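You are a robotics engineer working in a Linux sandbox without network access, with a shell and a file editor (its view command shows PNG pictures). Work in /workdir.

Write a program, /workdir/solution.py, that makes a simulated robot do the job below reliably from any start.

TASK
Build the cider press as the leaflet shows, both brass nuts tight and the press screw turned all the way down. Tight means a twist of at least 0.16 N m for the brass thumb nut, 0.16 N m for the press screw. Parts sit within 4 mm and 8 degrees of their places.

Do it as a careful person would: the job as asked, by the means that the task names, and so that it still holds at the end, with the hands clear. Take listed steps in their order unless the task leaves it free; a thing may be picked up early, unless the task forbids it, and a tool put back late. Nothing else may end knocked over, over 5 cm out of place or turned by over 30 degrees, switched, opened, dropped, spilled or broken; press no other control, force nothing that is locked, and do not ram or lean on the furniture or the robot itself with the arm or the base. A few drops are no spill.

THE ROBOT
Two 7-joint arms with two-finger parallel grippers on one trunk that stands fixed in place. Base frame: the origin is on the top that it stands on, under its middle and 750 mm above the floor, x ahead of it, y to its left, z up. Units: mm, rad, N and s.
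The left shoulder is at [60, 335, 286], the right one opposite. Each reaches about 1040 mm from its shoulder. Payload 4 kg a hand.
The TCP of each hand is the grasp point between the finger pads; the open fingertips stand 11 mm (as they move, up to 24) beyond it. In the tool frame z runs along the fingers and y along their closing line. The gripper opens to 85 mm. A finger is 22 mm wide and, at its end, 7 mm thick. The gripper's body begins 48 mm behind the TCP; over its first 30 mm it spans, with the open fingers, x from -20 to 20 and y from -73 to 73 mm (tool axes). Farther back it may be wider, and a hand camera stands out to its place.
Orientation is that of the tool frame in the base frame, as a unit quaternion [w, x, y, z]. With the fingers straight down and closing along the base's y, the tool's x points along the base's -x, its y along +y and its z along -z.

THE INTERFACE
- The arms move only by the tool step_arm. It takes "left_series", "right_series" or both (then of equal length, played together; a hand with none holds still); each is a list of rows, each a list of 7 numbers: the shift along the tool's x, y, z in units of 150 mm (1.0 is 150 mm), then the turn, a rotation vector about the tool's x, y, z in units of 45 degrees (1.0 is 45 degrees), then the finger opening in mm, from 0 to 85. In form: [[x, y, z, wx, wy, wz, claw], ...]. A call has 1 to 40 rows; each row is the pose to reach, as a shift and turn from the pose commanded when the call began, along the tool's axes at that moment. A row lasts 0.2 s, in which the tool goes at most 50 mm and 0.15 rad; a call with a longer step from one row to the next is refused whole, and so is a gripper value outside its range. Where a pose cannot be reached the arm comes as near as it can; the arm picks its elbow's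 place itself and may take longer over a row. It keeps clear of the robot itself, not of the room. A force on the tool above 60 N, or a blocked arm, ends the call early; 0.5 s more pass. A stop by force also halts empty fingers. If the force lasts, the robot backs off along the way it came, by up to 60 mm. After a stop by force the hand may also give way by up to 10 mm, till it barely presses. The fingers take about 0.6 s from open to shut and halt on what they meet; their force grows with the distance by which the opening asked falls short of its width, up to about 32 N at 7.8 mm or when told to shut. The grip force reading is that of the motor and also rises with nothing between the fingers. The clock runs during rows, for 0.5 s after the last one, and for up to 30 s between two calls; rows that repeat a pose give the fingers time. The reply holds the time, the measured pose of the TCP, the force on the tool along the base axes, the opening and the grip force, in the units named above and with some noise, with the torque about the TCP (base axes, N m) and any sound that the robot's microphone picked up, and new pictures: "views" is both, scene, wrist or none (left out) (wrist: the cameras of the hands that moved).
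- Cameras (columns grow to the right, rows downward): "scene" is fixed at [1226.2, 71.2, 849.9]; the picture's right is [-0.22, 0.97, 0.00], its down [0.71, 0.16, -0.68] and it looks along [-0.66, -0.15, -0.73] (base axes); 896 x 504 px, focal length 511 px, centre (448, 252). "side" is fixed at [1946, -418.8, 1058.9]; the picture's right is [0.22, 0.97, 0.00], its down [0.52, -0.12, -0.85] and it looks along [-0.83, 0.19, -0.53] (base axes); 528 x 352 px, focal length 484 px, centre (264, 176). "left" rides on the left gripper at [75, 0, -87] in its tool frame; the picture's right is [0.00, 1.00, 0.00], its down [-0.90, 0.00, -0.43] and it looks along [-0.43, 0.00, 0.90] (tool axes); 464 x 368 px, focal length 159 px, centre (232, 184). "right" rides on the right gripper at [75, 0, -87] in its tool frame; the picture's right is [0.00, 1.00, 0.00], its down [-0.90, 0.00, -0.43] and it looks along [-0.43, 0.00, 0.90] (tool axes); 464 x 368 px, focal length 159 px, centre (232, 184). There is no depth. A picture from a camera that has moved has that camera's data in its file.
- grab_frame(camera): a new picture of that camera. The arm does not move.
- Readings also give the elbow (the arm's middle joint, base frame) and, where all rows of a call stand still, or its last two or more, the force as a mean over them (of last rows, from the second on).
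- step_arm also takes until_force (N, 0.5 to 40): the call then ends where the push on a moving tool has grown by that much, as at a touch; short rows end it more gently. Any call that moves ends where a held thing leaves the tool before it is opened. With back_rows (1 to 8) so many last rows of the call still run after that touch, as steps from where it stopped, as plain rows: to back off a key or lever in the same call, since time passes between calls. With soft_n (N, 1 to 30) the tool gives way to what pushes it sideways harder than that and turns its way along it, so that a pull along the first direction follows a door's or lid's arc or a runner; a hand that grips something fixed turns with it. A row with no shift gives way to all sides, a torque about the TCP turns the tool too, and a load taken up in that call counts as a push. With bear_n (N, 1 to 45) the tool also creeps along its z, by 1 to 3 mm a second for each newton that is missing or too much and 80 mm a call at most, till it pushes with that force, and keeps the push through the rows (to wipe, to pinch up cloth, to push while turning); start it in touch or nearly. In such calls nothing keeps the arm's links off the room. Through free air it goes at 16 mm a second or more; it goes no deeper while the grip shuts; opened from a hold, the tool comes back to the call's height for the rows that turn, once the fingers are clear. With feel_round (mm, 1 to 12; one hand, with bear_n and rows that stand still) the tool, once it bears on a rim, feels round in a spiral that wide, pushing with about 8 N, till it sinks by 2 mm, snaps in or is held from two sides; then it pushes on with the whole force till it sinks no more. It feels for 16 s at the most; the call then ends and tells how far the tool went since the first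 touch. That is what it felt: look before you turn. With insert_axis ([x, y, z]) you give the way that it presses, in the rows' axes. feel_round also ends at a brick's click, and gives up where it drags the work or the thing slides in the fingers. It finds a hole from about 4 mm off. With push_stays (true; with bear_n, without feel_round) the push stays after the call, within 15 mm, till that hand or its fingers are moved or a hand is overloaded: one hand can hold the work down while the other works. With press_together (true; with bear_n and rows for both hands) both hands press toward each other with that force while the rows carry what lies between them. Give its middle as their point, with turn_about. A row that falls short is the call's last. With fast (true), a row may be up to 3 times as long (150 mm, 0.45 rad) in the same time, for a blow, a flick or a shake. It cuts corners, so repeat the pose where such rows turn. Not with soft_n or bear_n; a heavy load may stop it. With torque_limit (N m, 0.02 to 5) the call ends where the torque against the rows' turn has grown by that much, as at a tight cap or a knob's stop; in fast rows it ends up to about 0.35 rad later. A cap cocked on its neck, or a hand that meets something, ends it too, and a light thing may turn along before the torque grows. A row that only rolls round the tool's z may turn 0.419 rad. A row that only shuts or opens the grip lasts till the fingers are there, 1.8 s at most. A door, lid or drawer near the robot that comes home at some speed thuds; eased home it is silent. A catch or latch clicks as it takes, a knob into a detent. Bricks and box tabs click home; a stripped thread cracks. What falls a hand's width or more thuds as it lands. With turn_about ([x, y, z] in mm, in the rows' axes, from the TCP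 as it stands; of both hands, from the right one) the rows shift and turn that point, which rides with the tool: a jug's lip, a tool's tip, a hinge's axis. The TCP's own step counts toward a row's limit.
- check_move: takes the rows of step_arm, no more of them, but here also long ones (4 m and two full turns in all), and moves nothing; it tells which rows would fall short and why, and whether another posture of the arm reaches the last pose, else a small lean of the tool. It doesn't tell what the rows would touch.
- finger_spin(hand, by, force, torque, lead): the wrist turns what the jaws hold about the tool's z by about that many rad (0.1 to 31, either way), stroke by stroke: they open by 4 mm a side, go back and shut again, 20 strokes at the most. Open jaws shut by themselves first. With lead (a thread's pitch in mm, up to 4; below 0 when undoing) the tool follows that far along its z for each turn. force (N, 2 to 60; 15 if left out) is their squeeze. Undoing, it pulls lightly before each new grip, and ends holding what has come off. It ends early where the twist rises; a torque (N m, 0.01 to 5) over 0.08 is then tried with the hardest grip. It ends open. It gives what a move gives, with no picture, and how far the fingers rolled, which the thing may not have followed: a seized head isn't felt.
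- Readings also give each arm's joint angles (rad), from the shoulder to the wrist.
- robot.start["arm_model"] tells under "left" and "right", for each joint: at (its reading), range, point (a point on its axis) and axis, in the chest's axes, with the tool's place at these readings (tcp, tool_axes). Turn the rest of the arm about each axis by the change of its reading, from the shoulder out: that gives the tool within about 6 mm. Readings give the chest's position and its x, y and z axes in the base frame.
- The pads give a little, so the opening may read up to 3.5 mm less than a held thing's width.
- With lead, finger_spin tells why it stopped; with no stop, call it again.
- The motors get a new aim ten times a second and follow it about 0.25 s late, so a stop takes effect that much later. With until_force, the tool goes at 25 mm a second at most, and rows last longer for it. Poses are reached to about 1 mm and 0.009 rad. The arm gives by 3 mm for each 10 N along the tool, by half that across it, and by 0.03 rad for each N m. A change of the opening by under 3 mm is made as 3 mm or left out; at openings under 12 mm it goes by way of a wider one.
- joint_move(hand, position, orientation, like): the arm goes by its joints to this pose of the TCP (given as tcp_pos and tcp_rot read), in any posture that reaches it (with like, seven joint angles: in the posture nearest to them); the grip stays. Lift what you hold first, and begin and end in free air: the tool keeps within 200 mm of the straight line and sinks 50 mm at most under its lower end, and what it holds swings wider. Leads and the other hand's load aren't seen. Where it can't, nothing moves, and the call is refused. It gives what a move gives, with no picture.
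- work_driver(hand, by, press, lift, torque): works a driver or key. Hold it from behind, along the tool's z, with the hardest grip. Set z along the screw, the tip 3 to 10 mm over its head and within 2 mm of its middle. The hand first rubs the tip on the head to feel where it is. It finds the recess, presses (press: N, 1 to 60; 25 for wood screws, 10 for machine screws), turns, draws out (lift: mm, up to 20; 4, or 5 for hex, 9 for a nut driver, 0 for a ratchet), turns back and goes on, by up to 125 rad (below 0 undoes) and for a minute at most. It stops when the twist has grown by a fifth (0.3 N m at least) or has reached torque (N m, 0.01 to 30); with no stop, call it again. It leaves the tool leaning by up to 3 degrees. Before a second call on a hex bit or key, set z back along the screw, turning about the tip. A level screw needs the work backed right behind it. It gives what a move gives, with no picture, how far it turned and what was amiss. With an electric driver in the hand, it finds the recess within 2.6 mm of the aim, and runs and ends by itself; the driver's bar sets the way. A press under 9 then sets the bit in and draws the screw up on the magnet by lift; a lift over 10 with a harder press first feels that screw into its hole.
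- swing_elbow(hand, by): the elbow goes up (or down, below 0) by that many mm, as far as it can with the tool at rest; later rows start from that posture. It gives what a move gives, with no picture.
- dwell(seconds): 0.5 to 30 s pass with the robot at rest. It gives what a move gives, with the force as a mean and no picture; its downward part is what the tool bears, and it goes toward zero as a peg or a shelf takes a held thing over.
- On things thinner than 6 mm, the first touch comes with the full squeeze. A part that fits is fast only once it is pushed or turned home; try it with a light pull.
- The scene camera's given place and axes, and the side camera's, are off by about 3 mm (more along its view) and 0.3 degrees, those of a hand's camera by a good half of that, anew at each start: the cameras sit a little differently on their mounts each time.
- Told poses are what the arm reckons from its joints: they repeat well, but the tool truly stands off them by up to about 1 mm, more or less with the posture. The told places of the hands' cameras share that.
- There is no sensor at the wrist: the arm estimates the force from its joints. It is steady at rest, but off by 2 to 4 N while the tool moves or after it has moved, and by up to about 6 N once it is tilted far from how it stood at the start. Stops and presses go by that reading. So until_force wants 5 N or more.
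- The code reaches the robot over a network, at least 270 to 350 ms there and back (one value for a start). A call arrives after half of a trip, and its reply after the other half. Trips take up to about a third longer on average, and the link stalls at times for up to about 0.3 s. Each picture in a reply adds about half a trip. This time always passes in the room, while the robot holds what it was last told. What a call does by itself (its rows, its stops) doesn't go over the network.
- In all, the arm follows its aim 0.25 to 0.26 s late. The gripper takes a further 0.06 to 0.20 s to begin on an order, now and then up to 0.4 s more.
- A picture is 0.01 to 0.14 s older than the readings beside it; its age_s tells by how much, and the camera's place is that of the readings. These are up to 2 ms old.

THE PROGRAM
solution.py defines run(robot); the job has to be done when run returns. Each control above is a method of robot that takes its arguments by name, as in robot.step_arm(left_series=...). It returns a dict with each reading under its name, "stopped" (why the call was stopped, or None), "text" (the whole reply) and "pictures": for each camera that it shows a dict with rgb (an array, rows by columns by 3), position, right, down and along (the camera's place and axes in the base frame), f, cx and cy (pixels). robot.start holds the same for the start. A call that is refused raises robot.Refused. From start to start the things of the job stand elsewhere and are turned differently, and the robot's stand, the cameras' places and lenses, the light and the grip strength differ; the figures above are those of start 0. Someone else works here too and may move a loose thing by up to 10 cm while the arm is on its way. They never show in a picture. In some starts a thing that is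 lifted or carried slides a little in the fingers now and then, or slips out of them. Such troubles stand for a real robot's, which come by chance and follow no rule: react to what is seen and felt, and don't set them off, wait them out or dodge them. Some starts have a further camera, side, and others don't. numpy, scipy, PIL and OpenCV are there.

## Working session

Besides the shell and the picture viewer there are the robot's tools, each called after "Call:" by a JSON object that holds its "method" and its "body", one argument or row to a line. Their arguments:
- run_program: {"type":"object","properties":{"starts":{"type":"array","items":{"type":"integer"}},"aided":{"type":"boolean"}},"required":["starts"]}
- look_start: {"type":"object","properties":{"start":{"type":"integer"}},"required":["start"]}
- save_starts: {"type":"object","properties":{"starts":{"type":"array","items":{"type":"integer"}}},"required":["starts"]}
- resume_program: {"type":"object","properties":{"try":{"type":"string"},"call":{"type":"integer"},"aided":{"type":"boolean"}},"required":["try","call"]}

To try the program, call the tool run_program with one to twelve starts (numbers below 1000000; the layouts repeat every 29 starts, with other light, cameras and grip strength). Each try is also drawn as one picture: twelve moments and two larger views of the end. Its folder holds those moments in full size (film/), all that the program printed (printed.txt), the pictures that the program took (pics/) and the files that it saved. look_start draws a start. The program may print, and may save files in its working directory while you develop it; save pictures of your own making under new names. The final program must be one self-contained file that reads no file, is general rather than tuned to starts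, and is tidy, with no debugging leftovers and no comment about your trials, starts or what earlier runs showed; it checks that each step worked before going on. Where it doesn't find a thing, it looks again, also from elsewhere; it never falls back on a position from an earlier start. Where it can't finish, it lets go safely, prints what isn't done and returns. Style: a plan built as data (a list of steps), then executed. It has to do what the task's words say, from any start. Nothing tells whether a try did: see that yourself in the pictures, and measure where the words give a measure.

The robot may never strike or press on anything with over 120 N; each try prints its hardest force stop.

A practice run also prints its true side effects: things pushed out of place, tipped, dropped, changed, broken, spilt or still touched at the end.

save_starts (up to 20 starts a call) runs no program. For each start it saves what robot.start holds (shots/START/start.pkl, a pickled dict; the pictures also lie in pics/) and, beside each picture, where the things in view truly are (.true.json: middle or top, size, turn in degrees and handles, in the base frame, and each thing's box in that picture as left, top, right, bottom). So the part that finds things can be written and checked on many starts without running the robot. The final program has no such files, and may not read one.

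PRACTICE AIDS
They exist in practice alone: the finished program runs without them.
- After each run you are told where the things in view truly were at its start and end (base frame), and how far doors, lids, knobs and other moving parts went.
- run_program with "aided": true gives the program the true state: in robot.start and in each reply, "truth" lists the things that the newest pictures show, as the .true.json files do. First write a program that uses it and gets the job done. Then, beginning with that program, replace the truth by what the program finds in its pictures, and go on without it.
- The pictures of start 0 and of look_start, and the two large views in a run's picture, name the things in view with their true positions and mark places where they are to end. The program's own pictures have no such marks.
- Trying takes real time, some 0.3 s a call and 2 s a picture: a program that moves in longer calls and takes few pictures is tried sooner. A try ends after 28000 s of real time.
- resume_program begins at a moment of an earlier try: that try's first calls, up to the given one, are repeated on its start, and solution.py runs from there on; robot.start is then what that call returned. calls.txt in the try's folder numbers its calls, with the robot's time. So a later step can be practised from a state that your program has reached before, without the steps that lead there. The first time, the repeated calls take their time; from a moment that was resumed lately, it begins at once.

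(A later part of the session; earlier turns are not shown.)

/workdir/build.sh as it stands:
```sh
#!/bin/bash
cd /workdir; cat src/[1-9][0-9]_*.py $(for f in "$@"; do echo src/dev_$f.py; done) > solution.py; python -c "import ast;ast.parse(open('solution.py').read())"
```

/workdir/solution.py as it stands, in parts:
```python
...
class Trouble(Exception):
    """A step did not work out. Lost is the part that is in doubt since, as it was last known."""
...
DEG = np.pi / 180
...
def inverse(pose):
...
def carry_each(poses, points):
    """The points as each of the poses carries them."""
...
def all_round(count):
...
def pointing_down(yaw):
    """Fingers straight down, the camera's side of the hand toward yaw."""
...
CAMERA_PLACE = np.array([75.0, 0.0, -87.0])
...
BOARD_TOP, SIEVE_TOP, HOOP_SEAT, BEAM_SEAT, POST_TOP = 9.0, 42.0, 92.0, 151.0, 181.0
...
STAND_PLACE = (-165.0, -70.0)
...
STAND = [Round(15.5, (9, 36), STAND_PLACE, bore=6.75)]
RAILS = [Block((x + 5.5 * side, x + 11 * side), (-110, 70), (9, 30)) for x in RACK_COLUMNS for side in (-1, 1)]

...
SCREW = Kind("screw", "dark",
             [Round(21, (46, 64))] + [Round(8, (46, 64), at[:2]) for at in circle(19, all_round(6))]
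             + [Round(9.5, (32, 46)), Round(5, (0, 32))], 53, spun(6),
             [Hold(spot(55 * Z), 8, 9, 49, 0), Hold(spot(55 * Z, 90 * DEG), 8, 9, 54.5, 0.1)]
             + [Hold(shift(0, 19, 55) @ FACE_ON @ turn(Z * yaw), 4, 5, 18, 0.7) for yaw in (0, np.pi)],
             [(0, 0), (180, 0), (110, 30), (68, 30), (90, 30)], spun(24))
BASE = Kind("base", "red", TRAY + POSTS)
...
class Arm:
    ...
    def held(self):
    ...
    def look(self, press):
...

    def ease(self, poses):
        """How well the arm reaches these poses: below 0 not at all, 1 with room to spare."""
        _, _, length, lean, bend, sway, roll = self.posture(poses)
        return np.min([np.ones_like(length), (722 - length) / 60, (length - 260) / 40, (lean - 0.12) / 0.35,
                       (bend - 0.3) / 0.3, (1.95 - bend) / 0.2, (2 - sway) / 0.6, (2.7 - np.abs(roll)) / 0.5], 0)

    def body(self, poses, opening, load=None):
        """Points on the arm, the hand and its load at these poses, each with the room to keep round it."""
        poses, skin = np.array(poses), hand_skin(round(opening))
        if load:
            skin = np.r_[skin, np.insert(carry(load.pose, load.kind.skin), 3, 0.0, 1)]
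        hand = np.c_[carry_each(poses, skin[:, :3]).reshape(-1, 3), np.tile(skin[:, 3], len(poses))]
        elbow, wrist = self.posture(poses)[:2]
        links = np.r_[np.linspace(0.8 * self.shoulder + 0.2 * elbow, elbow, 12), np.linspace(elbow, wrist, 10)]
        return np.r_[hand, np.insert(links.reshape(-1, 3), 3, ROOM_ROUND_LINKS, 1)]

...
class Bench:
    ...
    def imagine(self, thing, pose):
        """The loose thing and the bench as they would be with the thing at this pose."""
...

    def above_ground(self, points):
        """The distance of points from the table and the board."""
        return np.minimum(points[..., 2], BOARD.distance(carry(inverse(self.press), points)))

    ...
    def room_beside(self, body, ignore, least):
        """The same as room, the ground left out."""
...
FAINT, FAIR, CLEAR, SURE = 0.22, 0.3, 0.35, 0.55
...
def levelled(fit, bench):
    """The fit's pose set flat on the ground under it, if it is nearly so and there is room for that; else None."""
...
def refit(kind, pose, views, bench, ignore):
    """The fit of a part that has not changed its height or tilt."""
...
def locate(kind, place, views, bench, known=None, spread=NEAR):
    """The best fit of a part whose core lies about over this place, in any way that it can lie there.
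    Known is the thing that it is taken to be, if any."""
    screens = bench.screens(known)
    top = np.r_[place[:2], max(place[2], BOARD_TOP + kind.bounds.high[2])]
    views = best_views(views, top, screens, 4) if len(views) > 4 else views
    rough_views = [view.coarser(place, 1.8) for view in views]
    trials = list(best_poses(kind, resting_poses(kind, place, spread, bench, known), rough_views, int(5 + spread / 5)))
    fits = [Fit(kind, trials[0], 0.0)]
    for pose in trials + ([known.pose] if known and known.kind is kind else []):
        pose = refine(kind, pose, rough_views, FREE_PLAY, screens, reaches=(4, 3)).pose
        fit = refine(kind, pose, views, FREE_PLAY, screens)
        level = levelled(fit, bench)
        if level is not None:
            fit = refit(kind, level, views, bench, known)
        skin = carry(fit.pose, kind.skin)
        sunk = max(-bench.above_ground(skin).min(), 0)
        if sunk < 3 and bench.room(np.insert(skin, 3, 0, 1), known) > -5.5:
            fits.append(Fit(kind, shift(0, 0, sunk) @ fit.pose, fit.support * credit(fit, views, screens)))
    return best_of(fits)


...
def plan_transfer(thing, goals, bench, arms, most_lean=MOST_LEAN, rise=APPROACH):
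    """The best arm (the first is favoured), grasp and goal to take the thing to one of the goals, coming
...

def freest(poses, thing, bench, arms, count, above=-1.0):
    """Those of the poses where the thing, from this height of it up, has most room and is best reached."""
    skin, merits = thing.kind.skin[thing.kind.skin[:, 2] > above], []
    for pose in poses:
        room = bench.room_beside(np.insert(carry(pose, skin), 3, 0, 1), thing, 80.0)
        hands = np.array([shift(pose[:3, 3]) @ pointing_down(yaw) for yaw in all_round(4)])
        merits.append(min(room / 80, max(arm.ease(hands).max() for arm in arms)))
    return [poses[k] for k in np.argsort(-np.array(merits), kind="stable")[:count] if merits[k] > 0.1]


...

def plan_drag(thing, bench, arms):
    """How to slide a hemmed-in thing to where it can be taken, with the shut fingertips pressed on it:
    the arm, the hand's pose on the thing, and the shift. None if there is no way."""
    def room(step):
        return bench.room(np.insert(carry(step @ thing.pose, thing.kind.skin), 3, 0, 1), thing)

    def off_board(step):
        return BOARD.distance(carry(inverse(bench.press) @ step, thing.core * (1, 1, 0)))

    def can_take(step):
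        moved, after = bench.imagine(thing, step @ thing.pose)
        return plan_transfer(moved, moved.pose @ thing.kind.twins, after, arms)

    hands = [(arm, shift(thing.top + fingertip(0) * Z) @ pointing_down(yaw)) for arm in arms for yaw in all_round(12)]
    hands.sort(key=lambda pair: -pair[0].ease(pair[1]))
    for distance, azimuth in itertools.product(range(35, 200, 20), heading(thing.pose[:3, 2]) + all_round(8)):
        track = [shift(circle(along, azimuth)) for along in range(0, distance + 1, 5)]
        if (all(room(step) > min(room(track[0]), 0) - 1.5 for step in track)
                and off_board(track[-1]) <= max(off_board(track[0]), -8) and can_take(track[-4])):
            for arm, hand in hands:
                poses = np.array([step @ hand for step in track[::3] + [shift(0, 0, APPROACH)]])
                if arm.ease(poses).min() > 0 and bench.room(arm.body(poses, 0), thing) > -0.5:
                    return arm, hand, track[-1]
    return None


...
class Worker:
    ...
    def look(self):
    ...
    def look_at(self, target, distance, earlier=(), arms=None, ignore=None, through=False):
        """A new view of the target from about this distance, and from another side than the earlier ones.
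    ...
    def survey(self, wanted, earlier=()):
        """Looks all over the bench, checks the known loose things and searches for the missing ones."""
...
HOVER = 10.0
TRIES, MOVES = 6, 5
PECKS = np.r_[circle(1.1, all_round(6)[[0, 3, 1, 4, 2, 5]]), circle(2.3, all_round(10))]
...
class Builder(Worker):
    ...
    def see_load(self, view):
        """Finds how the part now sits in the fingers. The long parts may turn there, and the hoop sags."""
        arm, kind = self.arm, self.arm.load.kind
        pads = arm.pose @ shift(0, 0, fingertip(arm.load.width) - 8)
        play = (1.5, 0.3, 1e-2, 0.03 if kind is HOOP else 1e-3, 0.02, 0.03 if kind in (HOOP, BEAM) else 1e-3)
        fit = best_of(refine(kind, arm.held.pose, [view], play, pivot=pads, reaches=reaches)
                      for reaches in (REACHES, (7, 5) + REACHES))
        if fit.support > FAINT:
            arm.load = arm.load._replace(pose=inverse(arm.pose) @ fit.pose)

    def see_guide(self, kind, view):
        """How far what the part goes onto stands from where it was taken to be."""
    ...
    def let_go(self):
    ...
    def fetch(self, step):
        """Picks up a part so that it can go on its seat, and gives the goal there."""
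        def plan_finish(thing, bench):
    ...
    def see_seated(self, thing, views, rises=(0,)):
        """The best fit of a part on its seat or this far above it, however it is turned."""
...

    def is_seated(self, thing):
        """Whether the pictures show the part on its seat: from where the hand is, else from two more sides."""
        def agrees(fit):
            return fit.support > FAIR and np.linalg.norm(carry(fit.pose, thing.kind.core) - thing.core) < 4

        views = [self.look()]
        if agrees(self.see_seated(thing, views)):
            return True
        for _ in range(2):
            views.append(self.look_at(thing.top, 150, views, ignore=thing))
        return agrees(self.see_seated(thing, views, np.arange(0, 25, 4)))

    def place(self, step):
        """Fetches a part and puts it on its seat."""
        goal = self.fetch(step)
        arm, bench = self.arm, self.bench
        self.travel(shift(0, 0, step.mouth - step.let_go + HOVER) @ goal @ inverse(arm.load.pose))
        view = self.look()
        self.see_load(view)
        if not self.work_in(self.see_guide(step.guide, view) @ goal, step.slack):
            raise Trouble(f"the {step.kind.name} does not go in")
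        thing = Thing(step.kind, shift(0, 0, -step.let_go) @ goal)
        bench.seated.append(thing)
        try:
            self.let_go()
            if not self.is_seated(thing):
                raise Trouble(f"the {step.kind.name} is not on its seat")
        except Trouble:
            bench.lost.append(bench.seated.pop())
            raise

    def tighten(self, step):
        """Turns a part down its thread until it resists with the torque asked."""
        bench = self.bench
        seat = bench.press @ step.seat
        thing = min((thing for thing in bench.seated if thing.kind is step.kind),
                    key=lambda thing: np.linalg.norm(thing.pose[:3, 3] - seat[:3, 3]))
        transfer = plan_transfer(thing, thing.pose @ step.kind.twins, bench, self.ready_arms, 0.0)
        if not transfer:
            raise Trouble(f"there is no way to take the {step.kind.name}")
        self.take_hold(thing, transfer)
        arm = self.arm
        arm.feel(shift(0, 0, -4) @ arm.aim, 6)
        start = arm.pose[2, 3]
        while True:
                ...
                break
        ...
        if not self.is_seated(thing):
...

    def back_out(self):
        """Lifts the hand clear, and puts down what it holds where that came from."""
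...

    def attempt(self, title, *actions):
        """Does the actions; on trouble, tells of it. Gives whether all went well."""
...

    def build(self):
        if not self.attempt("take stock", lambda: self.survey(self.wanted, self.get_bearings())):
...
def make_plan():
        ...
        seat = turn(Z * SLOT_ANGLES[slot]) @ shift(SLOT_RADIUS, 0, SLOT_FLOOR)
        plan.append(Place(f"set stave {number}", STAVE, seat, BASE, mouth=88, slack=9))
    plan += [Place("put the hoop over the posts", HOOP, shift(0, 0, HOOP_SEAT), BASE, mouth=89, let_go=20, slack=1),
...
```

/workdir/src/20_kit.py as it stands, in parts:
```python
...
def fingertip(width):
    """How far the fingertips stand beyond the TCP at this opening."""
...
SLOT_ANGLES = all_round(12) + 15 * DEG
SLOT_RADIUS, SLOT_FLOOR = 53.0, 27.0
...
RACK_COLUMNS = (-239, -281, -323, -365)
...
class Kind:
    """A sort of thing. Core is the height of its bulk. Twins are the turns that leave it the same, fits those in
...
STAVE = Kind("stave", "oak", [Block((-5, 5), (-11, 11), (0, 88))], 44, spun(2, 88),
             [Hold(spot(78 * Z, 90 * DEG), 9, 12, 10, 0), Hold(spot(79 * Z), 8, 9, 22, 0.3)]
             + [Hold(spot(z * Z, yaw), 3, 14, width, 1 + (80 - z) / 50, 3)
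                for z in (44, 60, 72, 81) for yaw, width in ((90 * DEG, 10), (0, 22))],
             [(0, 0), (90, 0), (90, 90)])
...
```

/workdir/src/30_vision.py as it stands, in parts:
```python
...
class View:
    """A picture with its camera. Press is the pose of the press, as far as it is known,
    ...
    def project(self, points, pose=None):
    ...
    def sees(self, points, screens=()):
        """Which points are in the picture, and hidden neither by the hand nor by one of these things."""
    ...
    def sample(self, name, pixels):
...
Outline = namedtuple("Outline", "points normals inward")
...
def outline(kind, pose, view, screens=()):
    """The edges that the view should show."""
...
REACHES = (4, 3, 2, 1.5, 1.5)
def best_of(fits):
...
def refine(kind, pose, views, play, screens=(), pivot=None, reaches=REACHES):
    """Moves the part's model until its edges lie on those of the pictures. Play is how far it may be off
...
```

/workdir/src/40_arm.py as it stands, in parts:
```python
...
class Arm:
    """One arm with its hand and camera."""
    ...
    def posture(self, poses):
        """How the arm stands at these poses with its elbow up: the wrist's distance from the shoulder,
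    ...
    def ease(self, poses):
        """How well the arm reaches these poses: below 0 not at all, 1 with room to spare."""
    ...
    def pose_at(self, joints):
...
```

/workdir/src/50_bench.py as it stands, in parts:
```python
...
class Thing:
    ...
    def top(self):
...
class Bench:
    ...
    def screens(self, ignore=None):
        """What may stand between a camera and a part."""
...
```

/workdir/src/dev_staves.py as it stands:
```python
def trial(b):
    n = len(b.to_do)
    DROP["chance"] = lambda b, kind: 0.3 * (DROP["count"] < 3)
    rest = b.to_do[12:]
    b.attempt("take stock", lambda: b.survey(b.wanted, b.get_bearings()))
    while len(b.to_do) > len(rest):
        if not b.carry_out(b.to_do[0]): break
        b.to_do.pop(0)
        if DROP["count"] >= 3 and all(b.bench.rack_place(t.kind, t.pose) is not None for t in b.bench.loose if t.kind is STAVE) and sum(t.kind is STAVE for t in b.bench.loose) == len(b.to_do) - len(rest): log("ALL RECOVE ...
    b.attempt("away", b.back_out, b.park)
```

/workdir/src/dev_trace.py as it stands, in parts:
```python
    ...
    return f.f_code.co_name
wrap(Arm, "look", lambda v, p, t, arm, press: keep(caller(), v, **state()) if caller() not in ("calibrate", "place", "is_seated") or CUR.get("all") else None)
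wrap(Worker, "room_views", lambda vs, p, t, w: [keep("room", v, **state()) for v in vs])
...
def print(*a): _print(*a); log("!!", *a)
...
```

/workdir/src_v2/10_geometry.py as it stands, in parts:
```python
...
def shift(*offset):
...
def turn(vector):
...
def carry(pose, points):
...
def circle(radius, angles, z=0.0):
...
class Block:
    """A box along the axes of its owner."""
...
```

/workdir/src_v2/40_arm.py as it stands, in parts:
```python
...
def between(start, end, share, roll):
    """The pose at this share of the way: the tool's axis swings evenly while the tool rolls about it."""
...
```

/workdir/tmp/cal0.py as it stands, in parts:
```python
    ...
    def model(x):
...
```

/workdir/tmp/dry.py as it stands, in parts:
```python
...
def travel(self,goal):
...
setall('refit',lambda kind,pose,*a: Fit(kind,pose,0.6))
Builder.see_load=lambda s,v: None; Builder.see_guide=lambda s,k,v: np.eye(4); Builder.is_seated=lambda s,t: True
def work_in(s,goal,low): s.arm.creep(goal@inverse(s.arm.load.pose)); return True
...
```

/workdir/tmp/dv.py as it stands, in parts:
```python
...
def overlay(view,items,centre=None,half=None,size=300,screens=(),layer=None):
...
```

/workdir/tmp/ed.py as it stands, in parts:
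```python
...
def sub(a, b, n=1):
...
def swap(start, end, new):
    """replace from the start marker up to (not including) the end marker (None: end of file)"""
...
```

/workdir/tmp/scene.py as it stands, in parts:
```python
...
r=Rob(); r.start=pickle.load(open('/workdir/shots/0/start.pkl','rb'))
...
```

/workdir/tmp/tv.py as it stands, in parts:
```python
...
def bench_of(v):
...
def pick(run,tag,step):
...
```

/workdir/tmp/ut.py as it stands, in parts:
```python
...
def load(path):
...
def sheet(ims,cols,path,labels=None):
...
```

```bash
cd /workdir/tmp && cat > t2.py <<'E'
from scene import *
L,R=Arm(r,'left'),Arm(r,'right')
print(L.shoulder,R.shoulder,R.home[:3,3],R.posture(R.home))
print(L.model['point'])
for j in ([1.43,0.69,-0.3,1.48,0.51,1.03,-1.28],[1.52,0.9,0.16,1.04,0.19,1.14,-1.15],[1.47,0.8,0.09,1.2,-0.07,1.15,-1.09]):
    P=L.pose_at(np.array(j)); p=L.posture(P)
    body=L.body([P],24)
    col=np.linspace(R.shoulder*(1,1,0),R.shoulder,20); up=np.linspace(R.shoulder,R.posture(R.home).elbow,30)
    d=lambda pts:(np.linalg.norm(body[:,None,:3]-pts,axis=-1).min(1)-body[:,3])
    print('tcp',P[:3,3],'z',P[:3,2],'x',P[:3,0],'wrist',p.wrist,'elbow',p.elbow,'ease',L.ease(P))
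    print('   column',d(col).min(),body[d(col).argmin()],'upper',d(up).min(),body[d(up).argmin()])
for s in range(0,29,4):
    st=pickle.load(open(f'/workdir/shots/{s}/start.pkl','rb')); print(s,st['chest position'],Arm(type('R',(),dict(start=st)),'left').shoulder,Arm(type('R',(),dict(start=st)),'right').shoulder)
E
python t2.py
```

```text
[ 59.97 335.42 285.8 ] [  56.13 -333.68  285.8 ] [ 506.13 -483.68  339.8 ] Posture(elbow=array([ 209.18, -384.69,  674.66]), wrist=array([ 506.13, -483.68,  649.8 ]), length=array(597.91), lean=np.float64(0.39325915244040266), bend=np.float64(1.4915318569233917), sway=np.float64(2.0014761346201025e-06), roll=np.float64(-1.3217505543966424))
[[  60.   330.  -128.3]
 [  60.2  335.4    0. ]
 [ 137.9  338.2  195.6]
 [ 211.5  329.7  392.7]
 [ 363.7  191.9  356.4]
 [ 442.9  124.2  337.2]
 [ 442.9  124.2  169.7]]
tcp [ 113.03 -205.71  143.93] z [ 0.24 -0.05 -0.97] x [ 0.77 -0.61  0.22] wrist [  39.58 -191.55  444.77] elbow [ 49.79  72.48 614.43] ease 1.0
   column 67.60412929860411 [  70.46 -267.62  211.91    0.  ] upper 61.73623266039449 [  98.08 -277.62  329.15    5.  ]
tcp [ 226.53 -297.84  139.89] z [ 0.3  -0.03 -0.95] x [ 0.9  -0.34  0.29] wrist [ 133.38 -288.92  435.43] elbow [ 98.92   4.17 542.7 ] ease 1.0
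   column 74.68346394687893 [ 128.82 -309.05  307.23    5.  ] upper 2.957568811799746 [ 133.38 -288.92  435.43   64.  ]
tcp [ 143.89 -250.49  138.7 ] z [-0.    0.01 -1.  ] x [ 0.96 -0.28 -0.  ] wrist [ 144.01 -252.15  448.69] elbow [103.3   32.47 574.9 ] ease 1.0
   column 55.39546363021636 [ 106.12 -309.83  211.62    0.  ] upper 41.54650544044232 [ 144.01 -252.15  448.69   64.  ]
0 [-0.1, -0.0, 285.8] [ 59.97 335.42 285.8 ] [  56.13 -333.68  285.8 ]
4 [0.1, -0.1, 286.0] [ 61.17 335.12 286.  ] [  63.63 -334.17  286.  ]
8 [-0.1, 0.1, 285.9] [ 60.77 335.42 285.9 ] [  55.93 -333.38  285.9 ]
12 [0.0, -0.1, 285.9] [ 56.7 334.1 285.9] [  57.7 -335.   285.9]
16 [-0.1, -0.0, 286.0] [ 61.07 335.22 286.  ] [  56.23 -333.78  286.  ]
20 [-0.1, 0.1, 285.8] [ 61.67 335.12 285.8 ] [  64.53 -326.97  285.8 ]
24 [-0.0, -0.0, 285.9] [ 59.1 335.3 285.9] [  63.7 -333.9  285.9]
28 [0.2, 0.1, 285.8] [ 62.37 335.02 285.8 ] [  57.23 -334.28  285.8 ]
```

View /workdir/start0/pics/000_side.png

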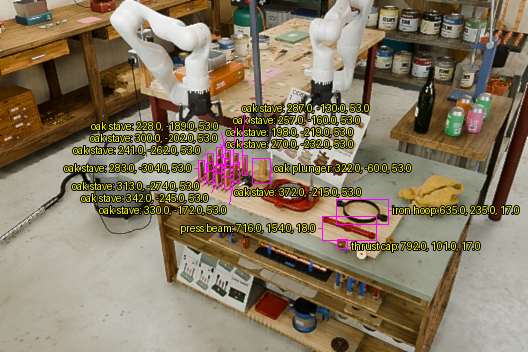

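```bash
cd /workdir/tmp && cat > t3.py <<'E'
from scene import *
st=r.start
ims=[]
for name in ('scene','side'):
    v=View(st['pictures'][name]); im=v.rgb.copy()
    k=2
    im=cv2.resize(im,None,fx=k,fy=k,interpolation=cv2.INTER_CUBIC)
    for (x,y),c in (((0,0),(255,0,0)),((-50,0),(0,255,0)),((60,-335),(0,255,255)),((60,335),(0,255,255))):
        for z in range(0,700 if y==0 else 290,25):
            q=(v.project(np.array([x,y,z],float))+.5)*k; cv2.circle(im,(int(q[0]),int(q[1])),2,c,-1)
    ims.append(im)
Image.fromarray(np.hstack([ims[0][:500,600:1500],ims[1][:500,200:800]])).save('a.png')
E
python t3.py
```

```text
(no output)
```

View /workdir/tmp/a.png

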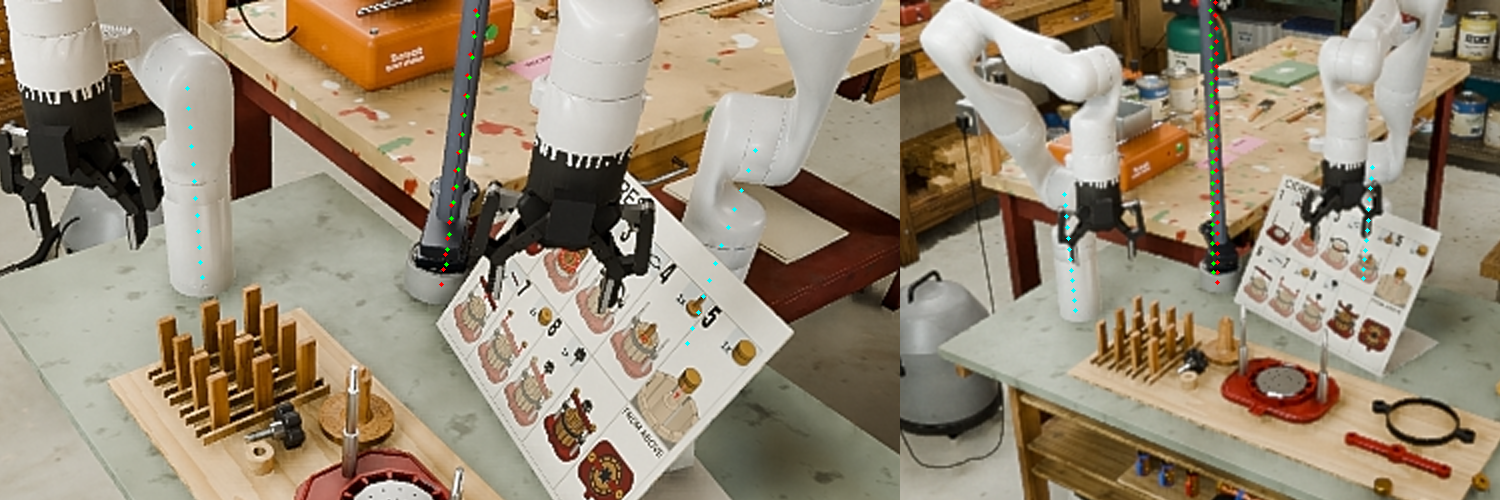

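```bash
cd /workdir/tmp && cat > t4.py <<'E'
from tv import *
V=[v for v in pick("025_start5","survey|leads|look_closer|examine","stave 10")]
B=bench_of(V[-1]); c=carry(B.press,(-280,-20,20))
V=[v for v in V if np.linalg.norm(v.eye-c)<260 and v.sees(c[None])[0]][:14]
print(len(V))
def score(kind):
    tot=0;n=0
    for v in V:
        e=outline(kind,B.press,v,[])
        keep=(e.points[:,2]>12)&(np.abs(e.points[:,1]+20)<85)
        e=Outline(e.points[keep],e.normals[keep],e.inward[keep]*0)
        px=v.project(carry(B.press,e.points))
        a,b=(v.sample("smooth",px+s*e.normals) for s in (.7,-.7)); tot+=np.linalg.norm(a-b,axis=-1).sum(); n+=len(px)
    return tot/n
for inner,outer in ((5.5,11),(5.5,10),(6,11),(6,10),(6,12),(6.5,11.5)):
    print(inner,outer,[ "%.0f"%score(Kind("r","warm",[Block((x + inner * side, x + outer * side), (-110, 70), (9, h)) for x in RACK_COLUMNS for side in (-1, 1)])) for h in range(19,33,1)])
E
OMP_NUM_THREADS=1 python t4.py
cat > t5.py <<'E'
from tv import *
for run,step,full in (("025_start1","stave 3",[0,11,1]),("025_start5","stave 10",[0,11,1,10,2,9,3,8,5,6])):
    V=pick(run,"look_closer|examine",step)
    for a,b in zip(V[::2],V[1::2]):
        B=bench_of(a); ctr=carry(B.press,(0,0,100))
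        if max(np.linalg.norm(v.eye-ctr) for v in (a,b))>260: continue
        seats={k:B.press@turn(Z*SLOT_ANGLES[k])@shift(SLOT_RADIUS,0,SLOT_FLOOR) for k in range(12)}
        B.loose=[]; things={k:Thing(STAVE,seats[k]) for k in range(12)}
        out=[]
        for k in range(12):
            B.seated=[things[j] for j in full if j!=k]
            if not all(v.sees(things[k].top[None])[0] for v in (a,b)): out.append('   -  '); continue
            play=(1.5,1.5,2,.01,.01,.1)
            f=best_of(refine(STAVE,shift(0,0,r)@seats[k],[a,b],play,B.screens()) for r in np.arange(0,25,4))
            ok=np.linalg.norm(carry(f.pose,STAVE.core)-things[k].core)<4
            out.append('%s%.2f%s'%('F' if k in full else 'e',f.support,' ' if ok else '*'))
        print(run,a.d['call'],' '.join(out))
E
OMP_NUM_THREADS=1 python t5.py
```

```text
14
5.5 11 ['66', '81', '93', '95', '87', '74', '63', '54', '48', '43', '39', '37', '35', '34']
5.5 10 ['73', '84', '91', '89', '79', '67', '57', '50', '45', '41', '38', '38', '38', '37']
6 11 ['70', '84', '95', '96', '86', '73', '61', '53', '47', '42', '38', '36', '34', '33']
6 10 ['77', '87', '93', '90', '78', '65', '56', '49', '44', '40', '38', '37', '37', '35']
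6 12 ['58', '65', '72', '73', '69', '63', '57', '51', '46', '43', '41', '39', '37', '34']
6.5 11.5 ['59', '65', '70', '73', '70', '64', '57', '51', '46', '42', '39', '36', '33', '31']
025_start1 138 F0.61  F0.57  e0.12  e0.10*    -      -      -      -      -   e0.16* e0.08* F0.60 
025_start1 144    -      -   e0.08* e0.12*    -      -      -      -      -      -      -      -  
025_start1 149    -      -      -      -      -      -      -      -      -      -      -      -  
025_start1 257 F0.55  F0.55  e0.07     -      -      -      -      -      -   e0.12* e0.13  F0.48 
025_start1 282    -      -      -      -      -   e0.10*    -      -      -      -      -      -  
025_start1 366 F0.55  F0.25* e0.10* e0.11* e0.16*    -      -      -      -   e0.15* e0.07* F0.54 
025_start1 373 F0.62  F0.29     -      -      -      -      -      -      -   e0.09* e0.29* F0.58 
025_start1 379    -      -   e0.08* e0.10*    -      -      -      -      -      -      -      -  
025_start1 385    -      -      -      -      -      -      -      -      -      -      -      -  
025_start1 459    -   F0.23  e0.10*    -      -      -      -      -      -      -      -      -  
025_start1 474 F0.59  F0.26* e0.10* e0.10*    -      -      -      -      -   e0.09* e0.08* F0.58 
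025_start1 481 F0.50  F0.20*    -   e0.13*    -      -      -      -      -      -      -   F0.47 
025_start1 486    -      -      -      -      -      -      -      -      -      -      -      -  
025_start1 495    -      -      -      -      -      -      -      -      -      -      -      -  
025_start1 566 F0.47  F0.28  e0.10     -      -      -      -      -      -   e0.11* e0.07* F0.47 
025_start1 581    -      -      -      -      -   e0.08* e0.09* e0.10*    -      -      -      -  
025_start1 593 F0.50  F0.24     -      -      -      -      -   e0.17* e0.16*    -   e0.23* F0.58 
025_start5 285    -      -   F0.69  F0.60     -      -      -      -      -      -      -   F0.66 
025_start5 290    -      -      -      -   e0.25* F0.61  F0.67  e0.37*    -   F0.64     -      -  
025_start5 298 F0.56  F0.65  F0.60     -      -      -      -      -      -      -      -      -  
025_start5 303    -      -      -      -      -      -      -      -      -      -      -      -  
025_start5 370    -      -   F0.61  F0.66  e0.25     -   F0.59*    -      -      -      -      -  
025_start5 377    -      -   F0.65     -      -   F0.61  F0.61  e0.19* F0.58  F0.45  F0.56  F0.70 
025_start5 386    -      -      -      -      -      -      -      -      -      -      -      -  
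025_start5 463    -      -      -      -      -      -      -      -      -      -      -      -  
025_start5 476    -      -      -      -      -      -      -      -      -      -      -      -  
025_start5 480    -      -      -      -      -      -      -      -      -      -      -      -  
025_start5 615    -      -      -      -   e0.23* F0.56  F0.70  e0.34* F0.65     -      -      -  
```

```bash
cd /workdir && for k in stave hoop plunger cap beam nut screw; do echo -n "$k: "; grep -h "see_seated $k" runs/02[1-5]*/log.txt | awk '{print $4}' | sort -n | awk '{a[NR]=$1} END{print NR, a[1], a[2], a[3], a[int(NR*.1)+1], a[int(NR/2)], a[NR]}'; done; for k in stave hoop plunger cap beam nut screw; do echo -n "load $k: "; grep -h "see_load $k" runs/02[1-5]*/log.txt | tr -d '[]' | awk '{s[NR%2]=$4; x[NR%2]=$6; if(NR%2==0 && (x[0]-x[1])^2>0.25) printf "(%s %s | %s %s) ", s[1],x[1],s[0],x[0]} END{print NR/2}'; done
```

```text
stave: 200 0.28 0.29 0.33 0.40 0.58 0.75
hoop: 10 0.51 0.53 0.54 0.53 0.62 0.69
plunger: 17 0.15 0.15 0.15 0.15 0.39 0.54
cap: 10 0.55 0.57 0.57 0.57 0.60 0.72
beam: 10 0.38 0.47 0.57 0.47 0.59 0.66
nut: 46 0.09 0.10 0.15 0.25 0.53 0.67
screw: 42 0.07 0.08 0.10 0.15 0.40 0.60
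load stave: (0.63 1.21 | 0.58 0.22) (0.68 0.33 | 0.34 0.88) (0.65 -0.6 | 0.59 0.21) (0.53 -0.23 | 0.38 0.29) (0.61 0.25 | 0.55 -0.43) (0.41 0.77 | 0.54 -0.42) (0.57 -0.22 | 0.59 0.74) (0.56 -0.01 | 0.55 0.94) (0.63 0.42 | 0.51 -0.47) (0.67 0.03 | 0.51 -0.82) (0.60 0.97 | 0.50 -0.1) (0.48 0.12 | 0.25 0.74) (0.72 -0.39 | 0.33 0.24) (0.66 0.73 | 0.54 -0.28) (0.63 0.79 | 0.67 -0.1) (0.56 -0.49 | 0.42 1.41) (0.69 0.12 | 0.67 -0.84) (0.59 -0.36 | 0.74 0.81) (0.39 0.79 | 0.53 -0.16) (0.49 0.73 | 0.45 0.06) (0.45 -0.19 | 0.43 0.78) (0.33 0.04 | 0.36 3.73) 160
load hoop: (0.49 -0.47 | 0.39 1.49) (0.35 -0.1 | 0.26 0.82) 8
load plunger: (0.40 -0.8 | 0.41 -0.27) 8
load cap: (0.46 -0.75 | 0.43 0.95) (0.39 -0.19 | 0.41 0.74) 8
load beam: (0.62 -0.31 | 0.54 0.58) 8
load nut: (0.46 1.03 | 0.55 -0.31) (0.63 0.17 | 0.59 -0.5) (0.46 0.5 | 0.44 -0.05) (0.59 -0.23 | 0.44 0.38) (0.47 -0.37 | 0.51 0.97) (0.48 -0.01 | 0.49 -1.21) (0.41 -0.91 | 0.58 0.23) (0.53 -0.25 | 0.49 -1.31) (0.49 -1.32 | 0.48 -0.52) (0.34 -0.36 | 0.49 0.19) (0.49 0.19 | 0.50 1.34) (0.50 1.34 | 0.41 -0.31) (0.39 -0.33 | 0.37 -1.01) (0.37 -1.01 | 0.62 0.29) (0.62 0.29 | 0.49 -0.59) (0.43 -0.2 | 0.41 -0.92) (0.45 -0.39 | 0.49 0.57) (0.49 0.57 | 0.19 -1.33) 32.5
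load screw: 7
```

```bash
cd /workdir/tmp && cat > t6.py <<'E'
from tv import *
ims=[]
for run in ("025_start0","025_start2","025_start3","025_start5"):
  for v in pick(run,"set_down",""):
    n,lp,w,o=v.d['load']; hand=v.hand[0]; pose=hand@lp
    pads = hand @ shift(0, 0, fingertip(w) - 8)
    play = (1.5, 0.3, 1e-2, 1e-3, 0.02, 1e-3)
    fits=[refine(STAVE,pose,[v],play,pivot=pads,reaches=re) for re in (REACHES,(7,5)+REACHES)]
    print(run,w,[ (round(f.support,2),(hand[:3,:3].T@(carry(f.pose,STAVE.core)-carry(pose,STAVE.core))).round(1)) for f in fits])
    ims.append(Image.fromarray(overlay(v,[(STAVE,f.pose) for f in fits],size=370,half=45)))
sheet(ims,4,'/workdir/tmp/a.png',['']*len(ims))
E
OMP_NUM_THREADS=1 python t6.py
```

```text
025_start0 22.0 [(np.float64(0.33), array([ 0. , -0.2, -0.1])), (np.float64(0.36), array([ 3.7,  0. , -0.8]))]
025_start0 22.4 [(np.float64(0.46), array([ 1. ,  0.2, -0.2])), (np.float64(0.46), array([ 1. ,  0.2, -0.2]))]
025_start2 22.0 [(np.float64(0.19), array([ 1.1, -0. , -0.1])), (np.float64(0.37), array([ 0.8,  0. , -0.2]))]
025_start3 10.1 [(np.float64(0.41), array([-0. ,  0.1,  0. ])), (np.float64(0.42), array([-0. ,  0.1,  0. ]))]
025_start5 22.0 [(np.float64(0.4), array([ 1.4, -0.1, -0. ])), (np.float64(0.4), array([ 1.4, -0.1, -0. ]))]
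025_start5 10.0 [(np.float64(0.66), array([-0.3, -0. , -0. ])), (np.float64(0.66), array([-0.3, -0. , -0. ]))]
025_start5 10.0 [(np.float64(0.53), array([ 0.9, -0.3, -0. ])), (np.float64(0.53), array([ 0.9, -0.3, -0. ]))]
```

View /workdir/tmp/a.png

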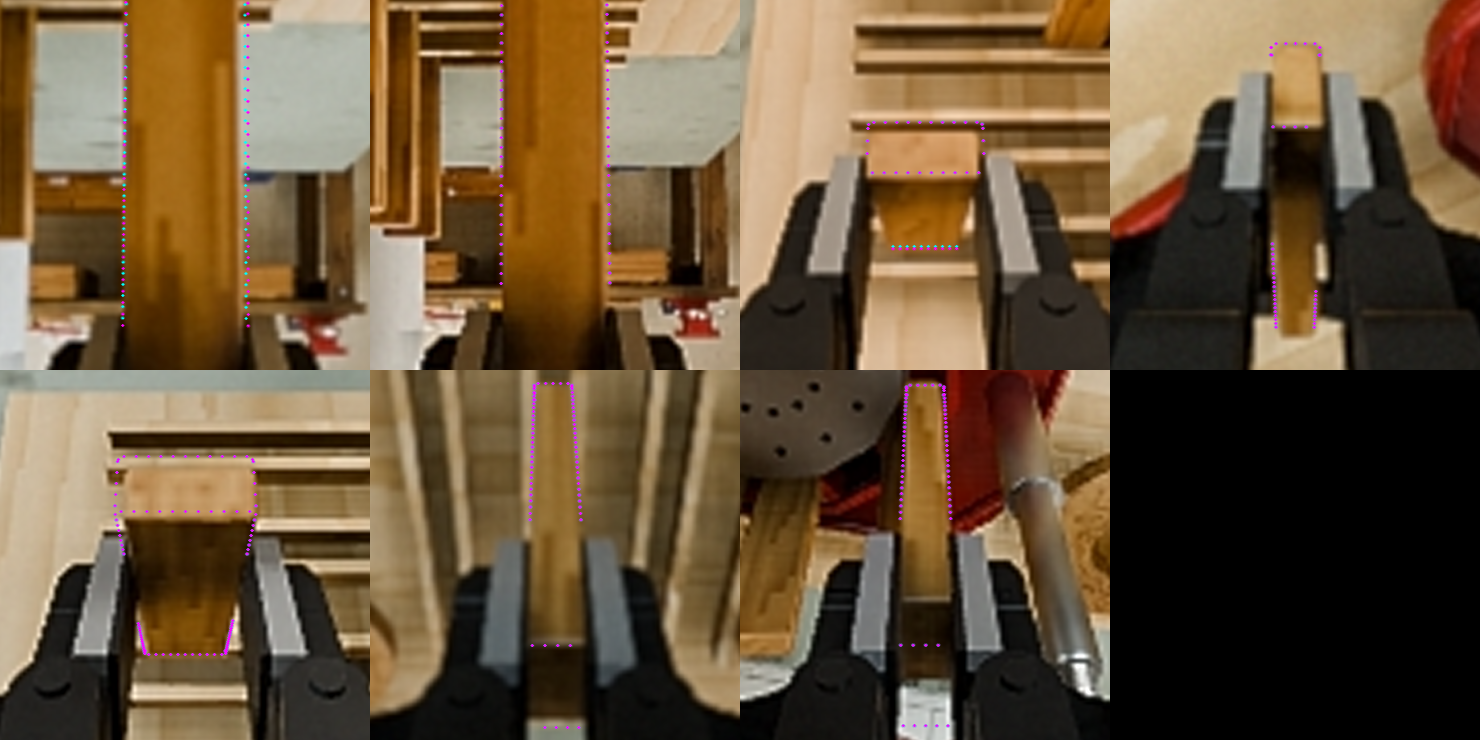

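```bash
cd /workdir && cp -r src src_v3 && cat tmp/ed.py && grep -h "plan .* w10 .*stave(.*71.0" runs/02[1-5]*/log.txt | grep -o "lean [0-9/]*" | sort | uniq -c
```

```text
import glob
def sub(a, b, n=1):
    hits=[(p,open(p).read()) for p in sorted(glob.glob('/workdir/src/[1-9][0-9]_*.py'))]
    total=sum(s.count(a) for p,s in hits)
    assert total==n,(a[:80],total)
    for p,s in hits:
        if a in s: open(p,'w').write(s.replace(a,b))
def swap(start, end, new):
    """replace from the start marker up to (not including) the end marker (None: end of file)"""
    hits=[(p,open(p).read()) for p in sorted(glob.glob('/workdir/src/[1-9][0-9]_*.py'))]
    hits=[(p,s) for p,s in hits if start in s]
    assert len(hits)==1 and hits[0][1].count(start)==1,(start,len(hits))
    p,s=hits[0]; i=s.index(start); j=len(s) if end is None else s.index(end,i+1)
    open(p,'w').write(s[:i]+new+s[j:])
    153 lean 0/0
     76 lean 10/10
      2 lean 11/10
      6 lean 20/20
      1 lean 30/60
      1 lean 36/54
```

```bash
cd /workdir/tmp && cat > e1.py <<'E'
from ed import *
sub("(-110, 70), (9, 30))", "(-110, 70), (9, 22))")
# reach: keep off the other arm and the mast
swap("    def ease(self, poses):", "    def body(self", '''    def leeway(self, points):
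        """How far the points stay from the other arm, which leans forward from its shoulder."""
        ahead = points[..., 0] - self.shoulder[0] - 0.4 * np.maximum(points[..., 2] - self.shoulder[2], 0)
        return np.hypot(ahead, points[..., 1] + self.shoulder[1])

    def ease(self, poses):
        """How well the arm reaches these poses, clear of the robot itself: below 0 not at all, 1 with room to spare."""
        _, wrist, length, lean, bend, sway, roll = self.posture(poses)
        camera = carry_each(poses, CAMERA_PLACE[None])[..., 0, :]
        return np.min([np.ones_like(length), (722 - length) / 60, (length - 260) / 40, (lean - 0.12) / 0.35,
                       (bend - 0.3) / 0.3, (1.95 - bend) / 0.2, (2 - sway) / 0.6, (2.7 - np.abs(roll)) / 0.5,
                       (wrist[..., 0] - 130) / 40, (self.leeway(wrist) - 112) / 30, (self.leeway(camera) - 100) / 30], 0)

''')
# a part may lean a little
sub('''        level = levelled(fit, bench)
        if level is not None:
            fit = refit(kind, level, views, bench, known)
''','''        level = levelled(fit, bench)
        if level is not None:
            fit = best_of([refit(kind, level, views, bench, known), fit._replace(support=0.7 * fit.support)])
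''')
swap("def freest(", "def plan_drag(", '''def free_poses(attitudes, thing, bench, arms, count):
    """For each attitude, so many poses on the board, well apart, where the thing has most room and is best reached."""
    places = [bench.press @ shift(x, y, BOARD_TOP) for x in range(-210, 331, 30) for y in range(-85, 66, 25)]
    hands = np.array([[shift(place[:3, 3]) @ pointing_down(yaw) for yaw in all_round(4)] for place in places])
    eases = np.max([arm.ease(hands) for arm in arms], (0, 2))
    for attitude in attitudes:
        skins = carry_each(np.array(places) @ attitude, thing.kind.skin)
        merits = np.minimum([bench.room_beside(np.insert(skin, 3, 0, 1), thing, 80.0) / 80 for skin in skins], eases)
        for _ in range(count):
            if merits.max() > 0.1:
                best = places[merits.argmax()]
                merits[[np.linalg.norm(place - best) < 70 for place in places]] = 0
                yield best @ attitude


def plan_regrasp(thing, plan_finish, bench, arms):
    """A transfer to where the thing is easier to take: upright, else on its side as it is best to go on from.
    None if there is no way. Plan_finish plans the last transfer of a thing on a bench."""
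    kind = thing.kind
    if kind is SCREW:
        upright = [bench.press @ shift(*STAND_PLACE, BOARD_TOP)]
    else:
        yaws = all_round(12)[:6 if kind is STAVE else 1]
        upright = list(free_poses([turn(Z * yaw) for yaw in yaws], thing, bench, arms, 4))

    def plan_upright(thing, bench):
        goals = [pose @ fit for pose in upright for fit in kind.fits]
        return plan_transfer(thing, np.array(goals), bench, arms) if goals else None

    def merit_from(pose):
        imagined = bench.imagine(thing, pose)
        onward = plan_finish(*imagined) or plan_upright(*imagined)
        return onward.merit if onward else -np.inf

    def choices():
        yield plan_upright(thing, bench)
        attitudes = [turn(Z * yaw) @ attitude for yaw in all_round(8) for attitude in kind.on_side]
        lying = list(free_poses(attitudes, thing, bench, arms, 2))
        for merit, pose in sorted(zip(map(merit_from, lying), lying), key=lambda pair: -pair[0]):
            if merit > -np.inf:
                yield plan_transfer(thing, pose @ kind.twins, bench, arms)

    return next(filter(None, choices()), None)


''')
sub("TRIES, MOVES = 6, 5","TRIES, MOVES = 10, 5")
sub('''        fit = best_of(refine(kind, arm.held.pose, [view], play, pivot=pads, reaches=reaches)
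                      for reaches in (REACHES, (7, 5) + REACHES))
''','''        near, far = (refine(kind, arm.held.pose, [view], play, pivot=pads, reaches=reaches)
                     for reaches in (REACHES, (7, 5) + REACHES))
        fit = far if 0.85 * far.support > near.support else near
''')
swap("    def is_seated(self, thing):", "    def tighten(self", '''    def check_seat(self, thing, least=FAIR):
        """Makes sure that the pictures show the part on its seat: from where the hand is, else from two more sides."""
        def agrees(fit):
            return fit.support > least and np.linalg.norm(carry(fit.pose, thing.kind.core) - thing.core) < 4

        views = [self.look()]
        if agrees(self.see_seated(thing, views)):
            return
        for _ in range(2):
            views.append(self.look_at(thing.top, 150, views, ignore=thing))
        if not agrees(self.see_seated(thing, views, np.arange(0, 25, 4))):
            raise Trouble(f"the {thing.kind.name} is not on its seat")

    def place(self, step):
        """Fetches a part and puts it on its seat."""
        goal = self.fetch(step)
        arm = self.arm
        self.travel(shift(0, 0, step.mouth - step.let_go + HOVER) @ goal @ inverse(arm.load.pose))
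        view = self.look()
        self.see_load(view)
        if not self.work_in(self.see_guide(step.guide, view) @ goal, step.slack):
            raise Trouble(f"the {step.kind.name} does not go in")
        with self.bench.presume_seated(Thing(step.kind, shift(0, 0, -step.let_go) @ goal)) as thing:
            self.let_go()
            self.check_seat(thing)

    def fell_into_place(self, step):
        """Whether a part that was lost right over its seat has dropped onto it."""
        bench, thing = self.bench, Thing(step.kind, self.bench.press @ step.seat)
        for lost in bench.lost:
            if lost.kind is step.kind and np.linalg.norm((lost.core - thing.core)[:2]) < 30:
                bench.lost.remove(lost)
                with contextlib.suppress(Trouble), bench.presume_seated(thing):
                    self.check_seat(thing, CLEAR)
                return thing in bench.seated
        return False

''')
sub('''        if not self.is_seated(thing):
            raise Trouble(f"the {step.kind.name} is not all the way down")
''','''        self.check_seat(thing)
''')
sub('''    def above_ground(self, points):''','''    @contextlib.contextmanager
    def presume_seated(self, thing):
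        """Counts the part as seated, and as lost if there is trouble."""
        self.seated.append(thing)
        try:
            yield thing
        except Trouble:
            self.lost.append(self.seated.pop())
            raise

    def above_ground(self, points):''')
swap("    def attempt(self, title", "    def build(self", '''    def attempt(self, title, action, *arguments):
        """Does the action; on trouble, tells of it. Gives whether all went well."""
        try:
            action(*arguments)
        except (Trouble, self.robot.Refused) as trouble:
            print(f"{title}: {trouble}")
            if isinstance(trouble, Trouble) and trouble.lost:
                self.bench.lost.append(trouble.lost)
            return False
        return True

    def do(self, step):
        (self.place if isinstance(step, Place) else self.tighten)(step)

    def do_again(self, step):
        self.back_out()
        if not (isinstance(step, Place) and self.fell_into_place(step)):
            self.survey(self.wanted)
            self.do(step)

    def carry_out(self, step):
        """Tries a step several times, looking round anew in between. Tells whether it was done."""
        return any(self.attempt(step.title, action, step) for action in [self.do] + [self.do_again] * (TRIES - 1))

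''')
sub("STAVE, seat, BASE, mouth=88, slack=9))","STAVE, seat, BASE, mouth=88, slack=9, most_lean=30 * DEG))")
E
python e1.py && cd .. && sed -i 's/Builder.is_seated=lambda s,t: True/Builder.check_seat=lambda s,t: None/' tmp/dry.py && sed -i 's/"is_seated"/"check_seat"/' src/dev_trace.py && sed -i 's/b.attempt("away", b.back_out, b.park)/b.attempt("away", lambda: (b.back_out(), b.park()))/' src/dev_staves.py && ./build.sh && awk 'length>120' solution.py; cd tmp; export OMP_NUM_THREADS=1; (timeout 560 python -u dry.py drop stave 0 20 > d1.txt 2>&1 &) ; timeout 560 python -u dry.py all 0 4 > d2.txt 2>&1; cat d2.txt; cat d1.txt
```

```text
                       (wrist[..., 0] - 130) / 40, (self.leeway(wrist) - 112) / 30, (self.leeway(camera) - 100) / 30], 0)
016_start10
   hoop(265,52,17 t0 a-160) l w6 z6.0 0/0 e1.00/1.00 4s
   plunger(-165,65,21 t0 a-40) l w30 z57.0 0/0 e1.00/1.00 2s
   cap(292,-134,17 t0 a55) l w32 z6.3 20/20 e1.00/1.00 3s
   beam(265,-61,18 t0 a-111) l w34 z2.5 0/0 e0.66/1.00 3s
   nut(428,-131,10 t0 a-40) l w28 z11.5 47/47 e1.00/1.00 > nut(210,-60,19 t0 a0) l w28 z3.5 0/0 e1.00/1.00 5s
   nut(117,-163,15 t58 a-95) r w28 z13.0 15/60 e1.00/1.00 > nut(210,-60,19 t0 a0) l w28 z3.5 0/0 e1.00/1.00 4s
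   screw(-59,-148,33 t92 a118) l w49 z47.7 58/40 e0.84/1.00 4s
017_start29
   hoop(266,52,17 t0 a140) l w6 z6.0 0/0 e1.00/1.00 5s
   plunger(-165,64,21 t0 a-28) l w30 z57.0 0/0 e1.00/1.00 2s
   cap(282,-153,17 t0 a46) l w32 z6.3 20/20 e1.00/1.00 3s
   beam(266,-60,18 t0 a-129) l w34 z2.5 0/0 e0.66/1.00 3s
   nut(412,-51,12 t28 a-7) l w28 z13.0 32/60 e0.90/0.84 > nut(300,-10,19 t0 a0) l w28 z3.5 0/0 e1.00/1.00 5s
   nut(357,-159,15 t34 a-93) l w28 z13.0 28/60 e0.91/0.84 > nut(300,-10,19 t0 a0) l w28 z3.5 0/0 e1.00/1.00 4s
   screw(-181,-22,34 t91 a83) r w54 z50.1 31/60 e1.00/0.88 4s
017_start33
   hoop(265,53,17 t0 a-116) l w6 z6.0 0/0 e1.00/1.00 3s
   plunger(-165,65,21 t0 a-62) l w30 z57.0 0/0 e1.00/1.00 5s
   cap(148,-122,17 t0 a-22) l w32 z2.5 0/0 e0.53/1.00 4s
   beam(265,-60,18 t0 a-53) l w34 z2.5 0/0 e0.66/1.00 2s
   nut(66,-165,11 t14 a-87) r w28 z7.4 14/0 e0.55/0.98 4s
   nut(312,-116,19 t0 a4) l w28 z7.3 20/20 e1.00/1.00 > nut(210,-60,19 t0 a0) l w28 z3.5 0/0 e1.00/1.00 4s
   screw(-64,181,25 t68 a157) l w49 z55.5 30/60 e1.00/1.00 4s
017_start35
   hoop(290,50,17 t0 a135) l w6 z6.0 0/0 e1.00/1.00 3s
   plunger(-165,65,21 t0 a0) l w30 z57.0 0/0 e1.00/1.00 2s
   cap(137,-145,17 t0 a-65) l w32 z4.4 10/10 e1.00/1.00 3s
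   beam(265,-62,18 t0 a-150) l w34 z2.5 0/0 e0.67/1.00 2s
   nut(367,-131,19 t0 a-65) l w28 z11.5 47/47 e1.00/1.00 > nut(210,-60,19 t0 a0) l w28 z3.5 0/0 e1.00/1.00 6s
   nut(264,-166,11 t16 a-91) l w28 z10.6 24/40 e1.00/1.00 > nut(210,-60,19 t0 a0) l w28 z3.5 0/0 e1.00/1.00 4s
   screw(-147,-33,32 t91 a-1) l w18 z55.0 1/0 e1.00/1.00 > screw(240,-35,33 t90 a45) l w54 z47.7 50/40 e0.95/1.00 12s
travel cpu 167.53226494789124
0   stave(-133,-184,11 t90 a7) r w10 z12.5 30/60 e0.39/1.00 > stave(150,-10,53 t180 a60) l w10 z20.1 10/10 e1.00/1.00 9s
1   stave(1,-147,20 t90 a162) l w10 z75.5 30/60 e1.00/1.00 > stave(-120,-85,53 t0 a0) l w10 z66.0 0/0 e1.00/1.00 9s
2   stave(-253,-121,20 t90 a-5) l w10 z74.9 36/54 e0.81/1.00 > stave(120,-85,53 t0 a0) l w10 z66.0 0/0 e1.00/1.00 8s
3   stave(-206,176,11 t90 a-117) l w10 z55.5 30/60 e1.00/0.89 > stave(120,-85,53 t0 a0) l w10 z60.7 10/10 e1.00/1.00 9s
4   stave(209,-183,11 t90 a7) r w10 z12.5 30/60 e0.91/1.00 > stave(150,-10,53 t180 a60) l w10 z27.3 10/10 e1.00/0.93 7s
5   stave(-316,75,20 t90 a0) DRAG35 > stave(-291,100,20 t90 a0) l w10 z39.5 30/60 e0.35/1.00 > stave(150,65,53 t0 a0) l w10 z60.7 10/10 e1.00/0.93 67s
6   stave(290,-196,11 t90 a-28) l w10 z24.5 60/30 e0.46/1.00 3s
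7   stave(117,-182,5 t90 a14) r w22 z13.0 43/47 e0.77/1.00 > stave(180,15,53 t180 a30) l w10 z22.0 0/0 e1.00/1.00 7s
8
```

```bash
cd /workdir/tmp && cat > e2.py <<'E'
from ed import *
sub('''        for _ in range(count):
            if merits.max() > 0.1:
''','''        least = max(0.1, merits.max() / 2)
        for _ in range(count):
            if merits.max() > least:
''')
sub('''        camera = carry_each(poses, CAMERA_PLACE[None])[..., 0, :]
''','''        leeway = np.minimum(self.leeway(wrist), self.leeway(carry_each(poses, CAMERA_PLACE[None])[..., 0, :]) + 12)
''')
sub("(self.leeway(wrist) - 112) / 30, (self.leeway(camera) - 100) / 30], 0)","(leeway - 112) / 30], 0)")
E
python e2.py; sleep 200; cat d1.txt | tail -n +9
```

```text
8   stave(-58,-89,20 t90 a7) DRAG35 > stave(-93,-93,20 t90 a7) l w10 z20.5 30/60 e0.70/0.78 > stave(330,65,53 t180 a30) l w10 z27.3 10/10 e1.00/1.00 89s
9   stave(192,157,11 t90 a8) l w10 z75.5 30/60 e1.00/0.94 > stave(120,-85,53 t0 a0) l w10 z66.0 0/0 e1.00/1.00 5s
10   stave(44,-147,14 t90 a-22) l w22 z7.0 0/0 e0.87/1.00 > stave(180,-85,14 t90 a-135) l w22 z13.9 50/40 e0.94/1.00 > stave(180,-85,53 t180 a90) l w10 z25.4 20/20 e0.41/0.96 49s
11   stave(101,-108,20 t90 a-12) l w10 z33.1 36/54 e1.00/1.00 > stave(270,65,53 t180 a0) l w10 z27.3 10/10 e1.00/1.00 12s
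12   stave(-141,-126,20 t90 a20) r w10 z12.5 30/60 e0.62/1.00 > stave(150,-10,53 t180 a60) l w10 z27.3 10/10 e1.00/1.00 9s
13   stave(-273,169,11 t90 a1) l w10 z11.0 0/0 e0.45/1.00 > stave(150,-35,20 t90 a-135) l w10 z12.5 30/60 e1.00/1.00 > stave(-120,-85,53 t180 a-30) l w10 z22.0 0/0 e1.00/1.00 55s
14   stave(138,13,14 t90 a-73) r w22 z81.0 0/0 e0.33/0.39 > stave(150,40,14 t90 a90) l w22 z76.5 30/60 e0.02/1.00 > stave(150,65,53 t0 a0) l w10 z60.7 10/10 e1.00/1.00 47s
15   stave(265,-65,20 t90 a18) l w10 z12.5 30/60 e1.00/0.87 > stave(270,-60,53 t180 a-120) l w10 z22.0 0/0 e0.75/1.00 6s
16   stave(123,-191,5 t90 a-17) l w22 z33.1 36/54 e1.00/1.00 > stave(-120,-85,53 t180 a90) l w10 z22.0 0/0 e1.00/1.00 6s
17
```

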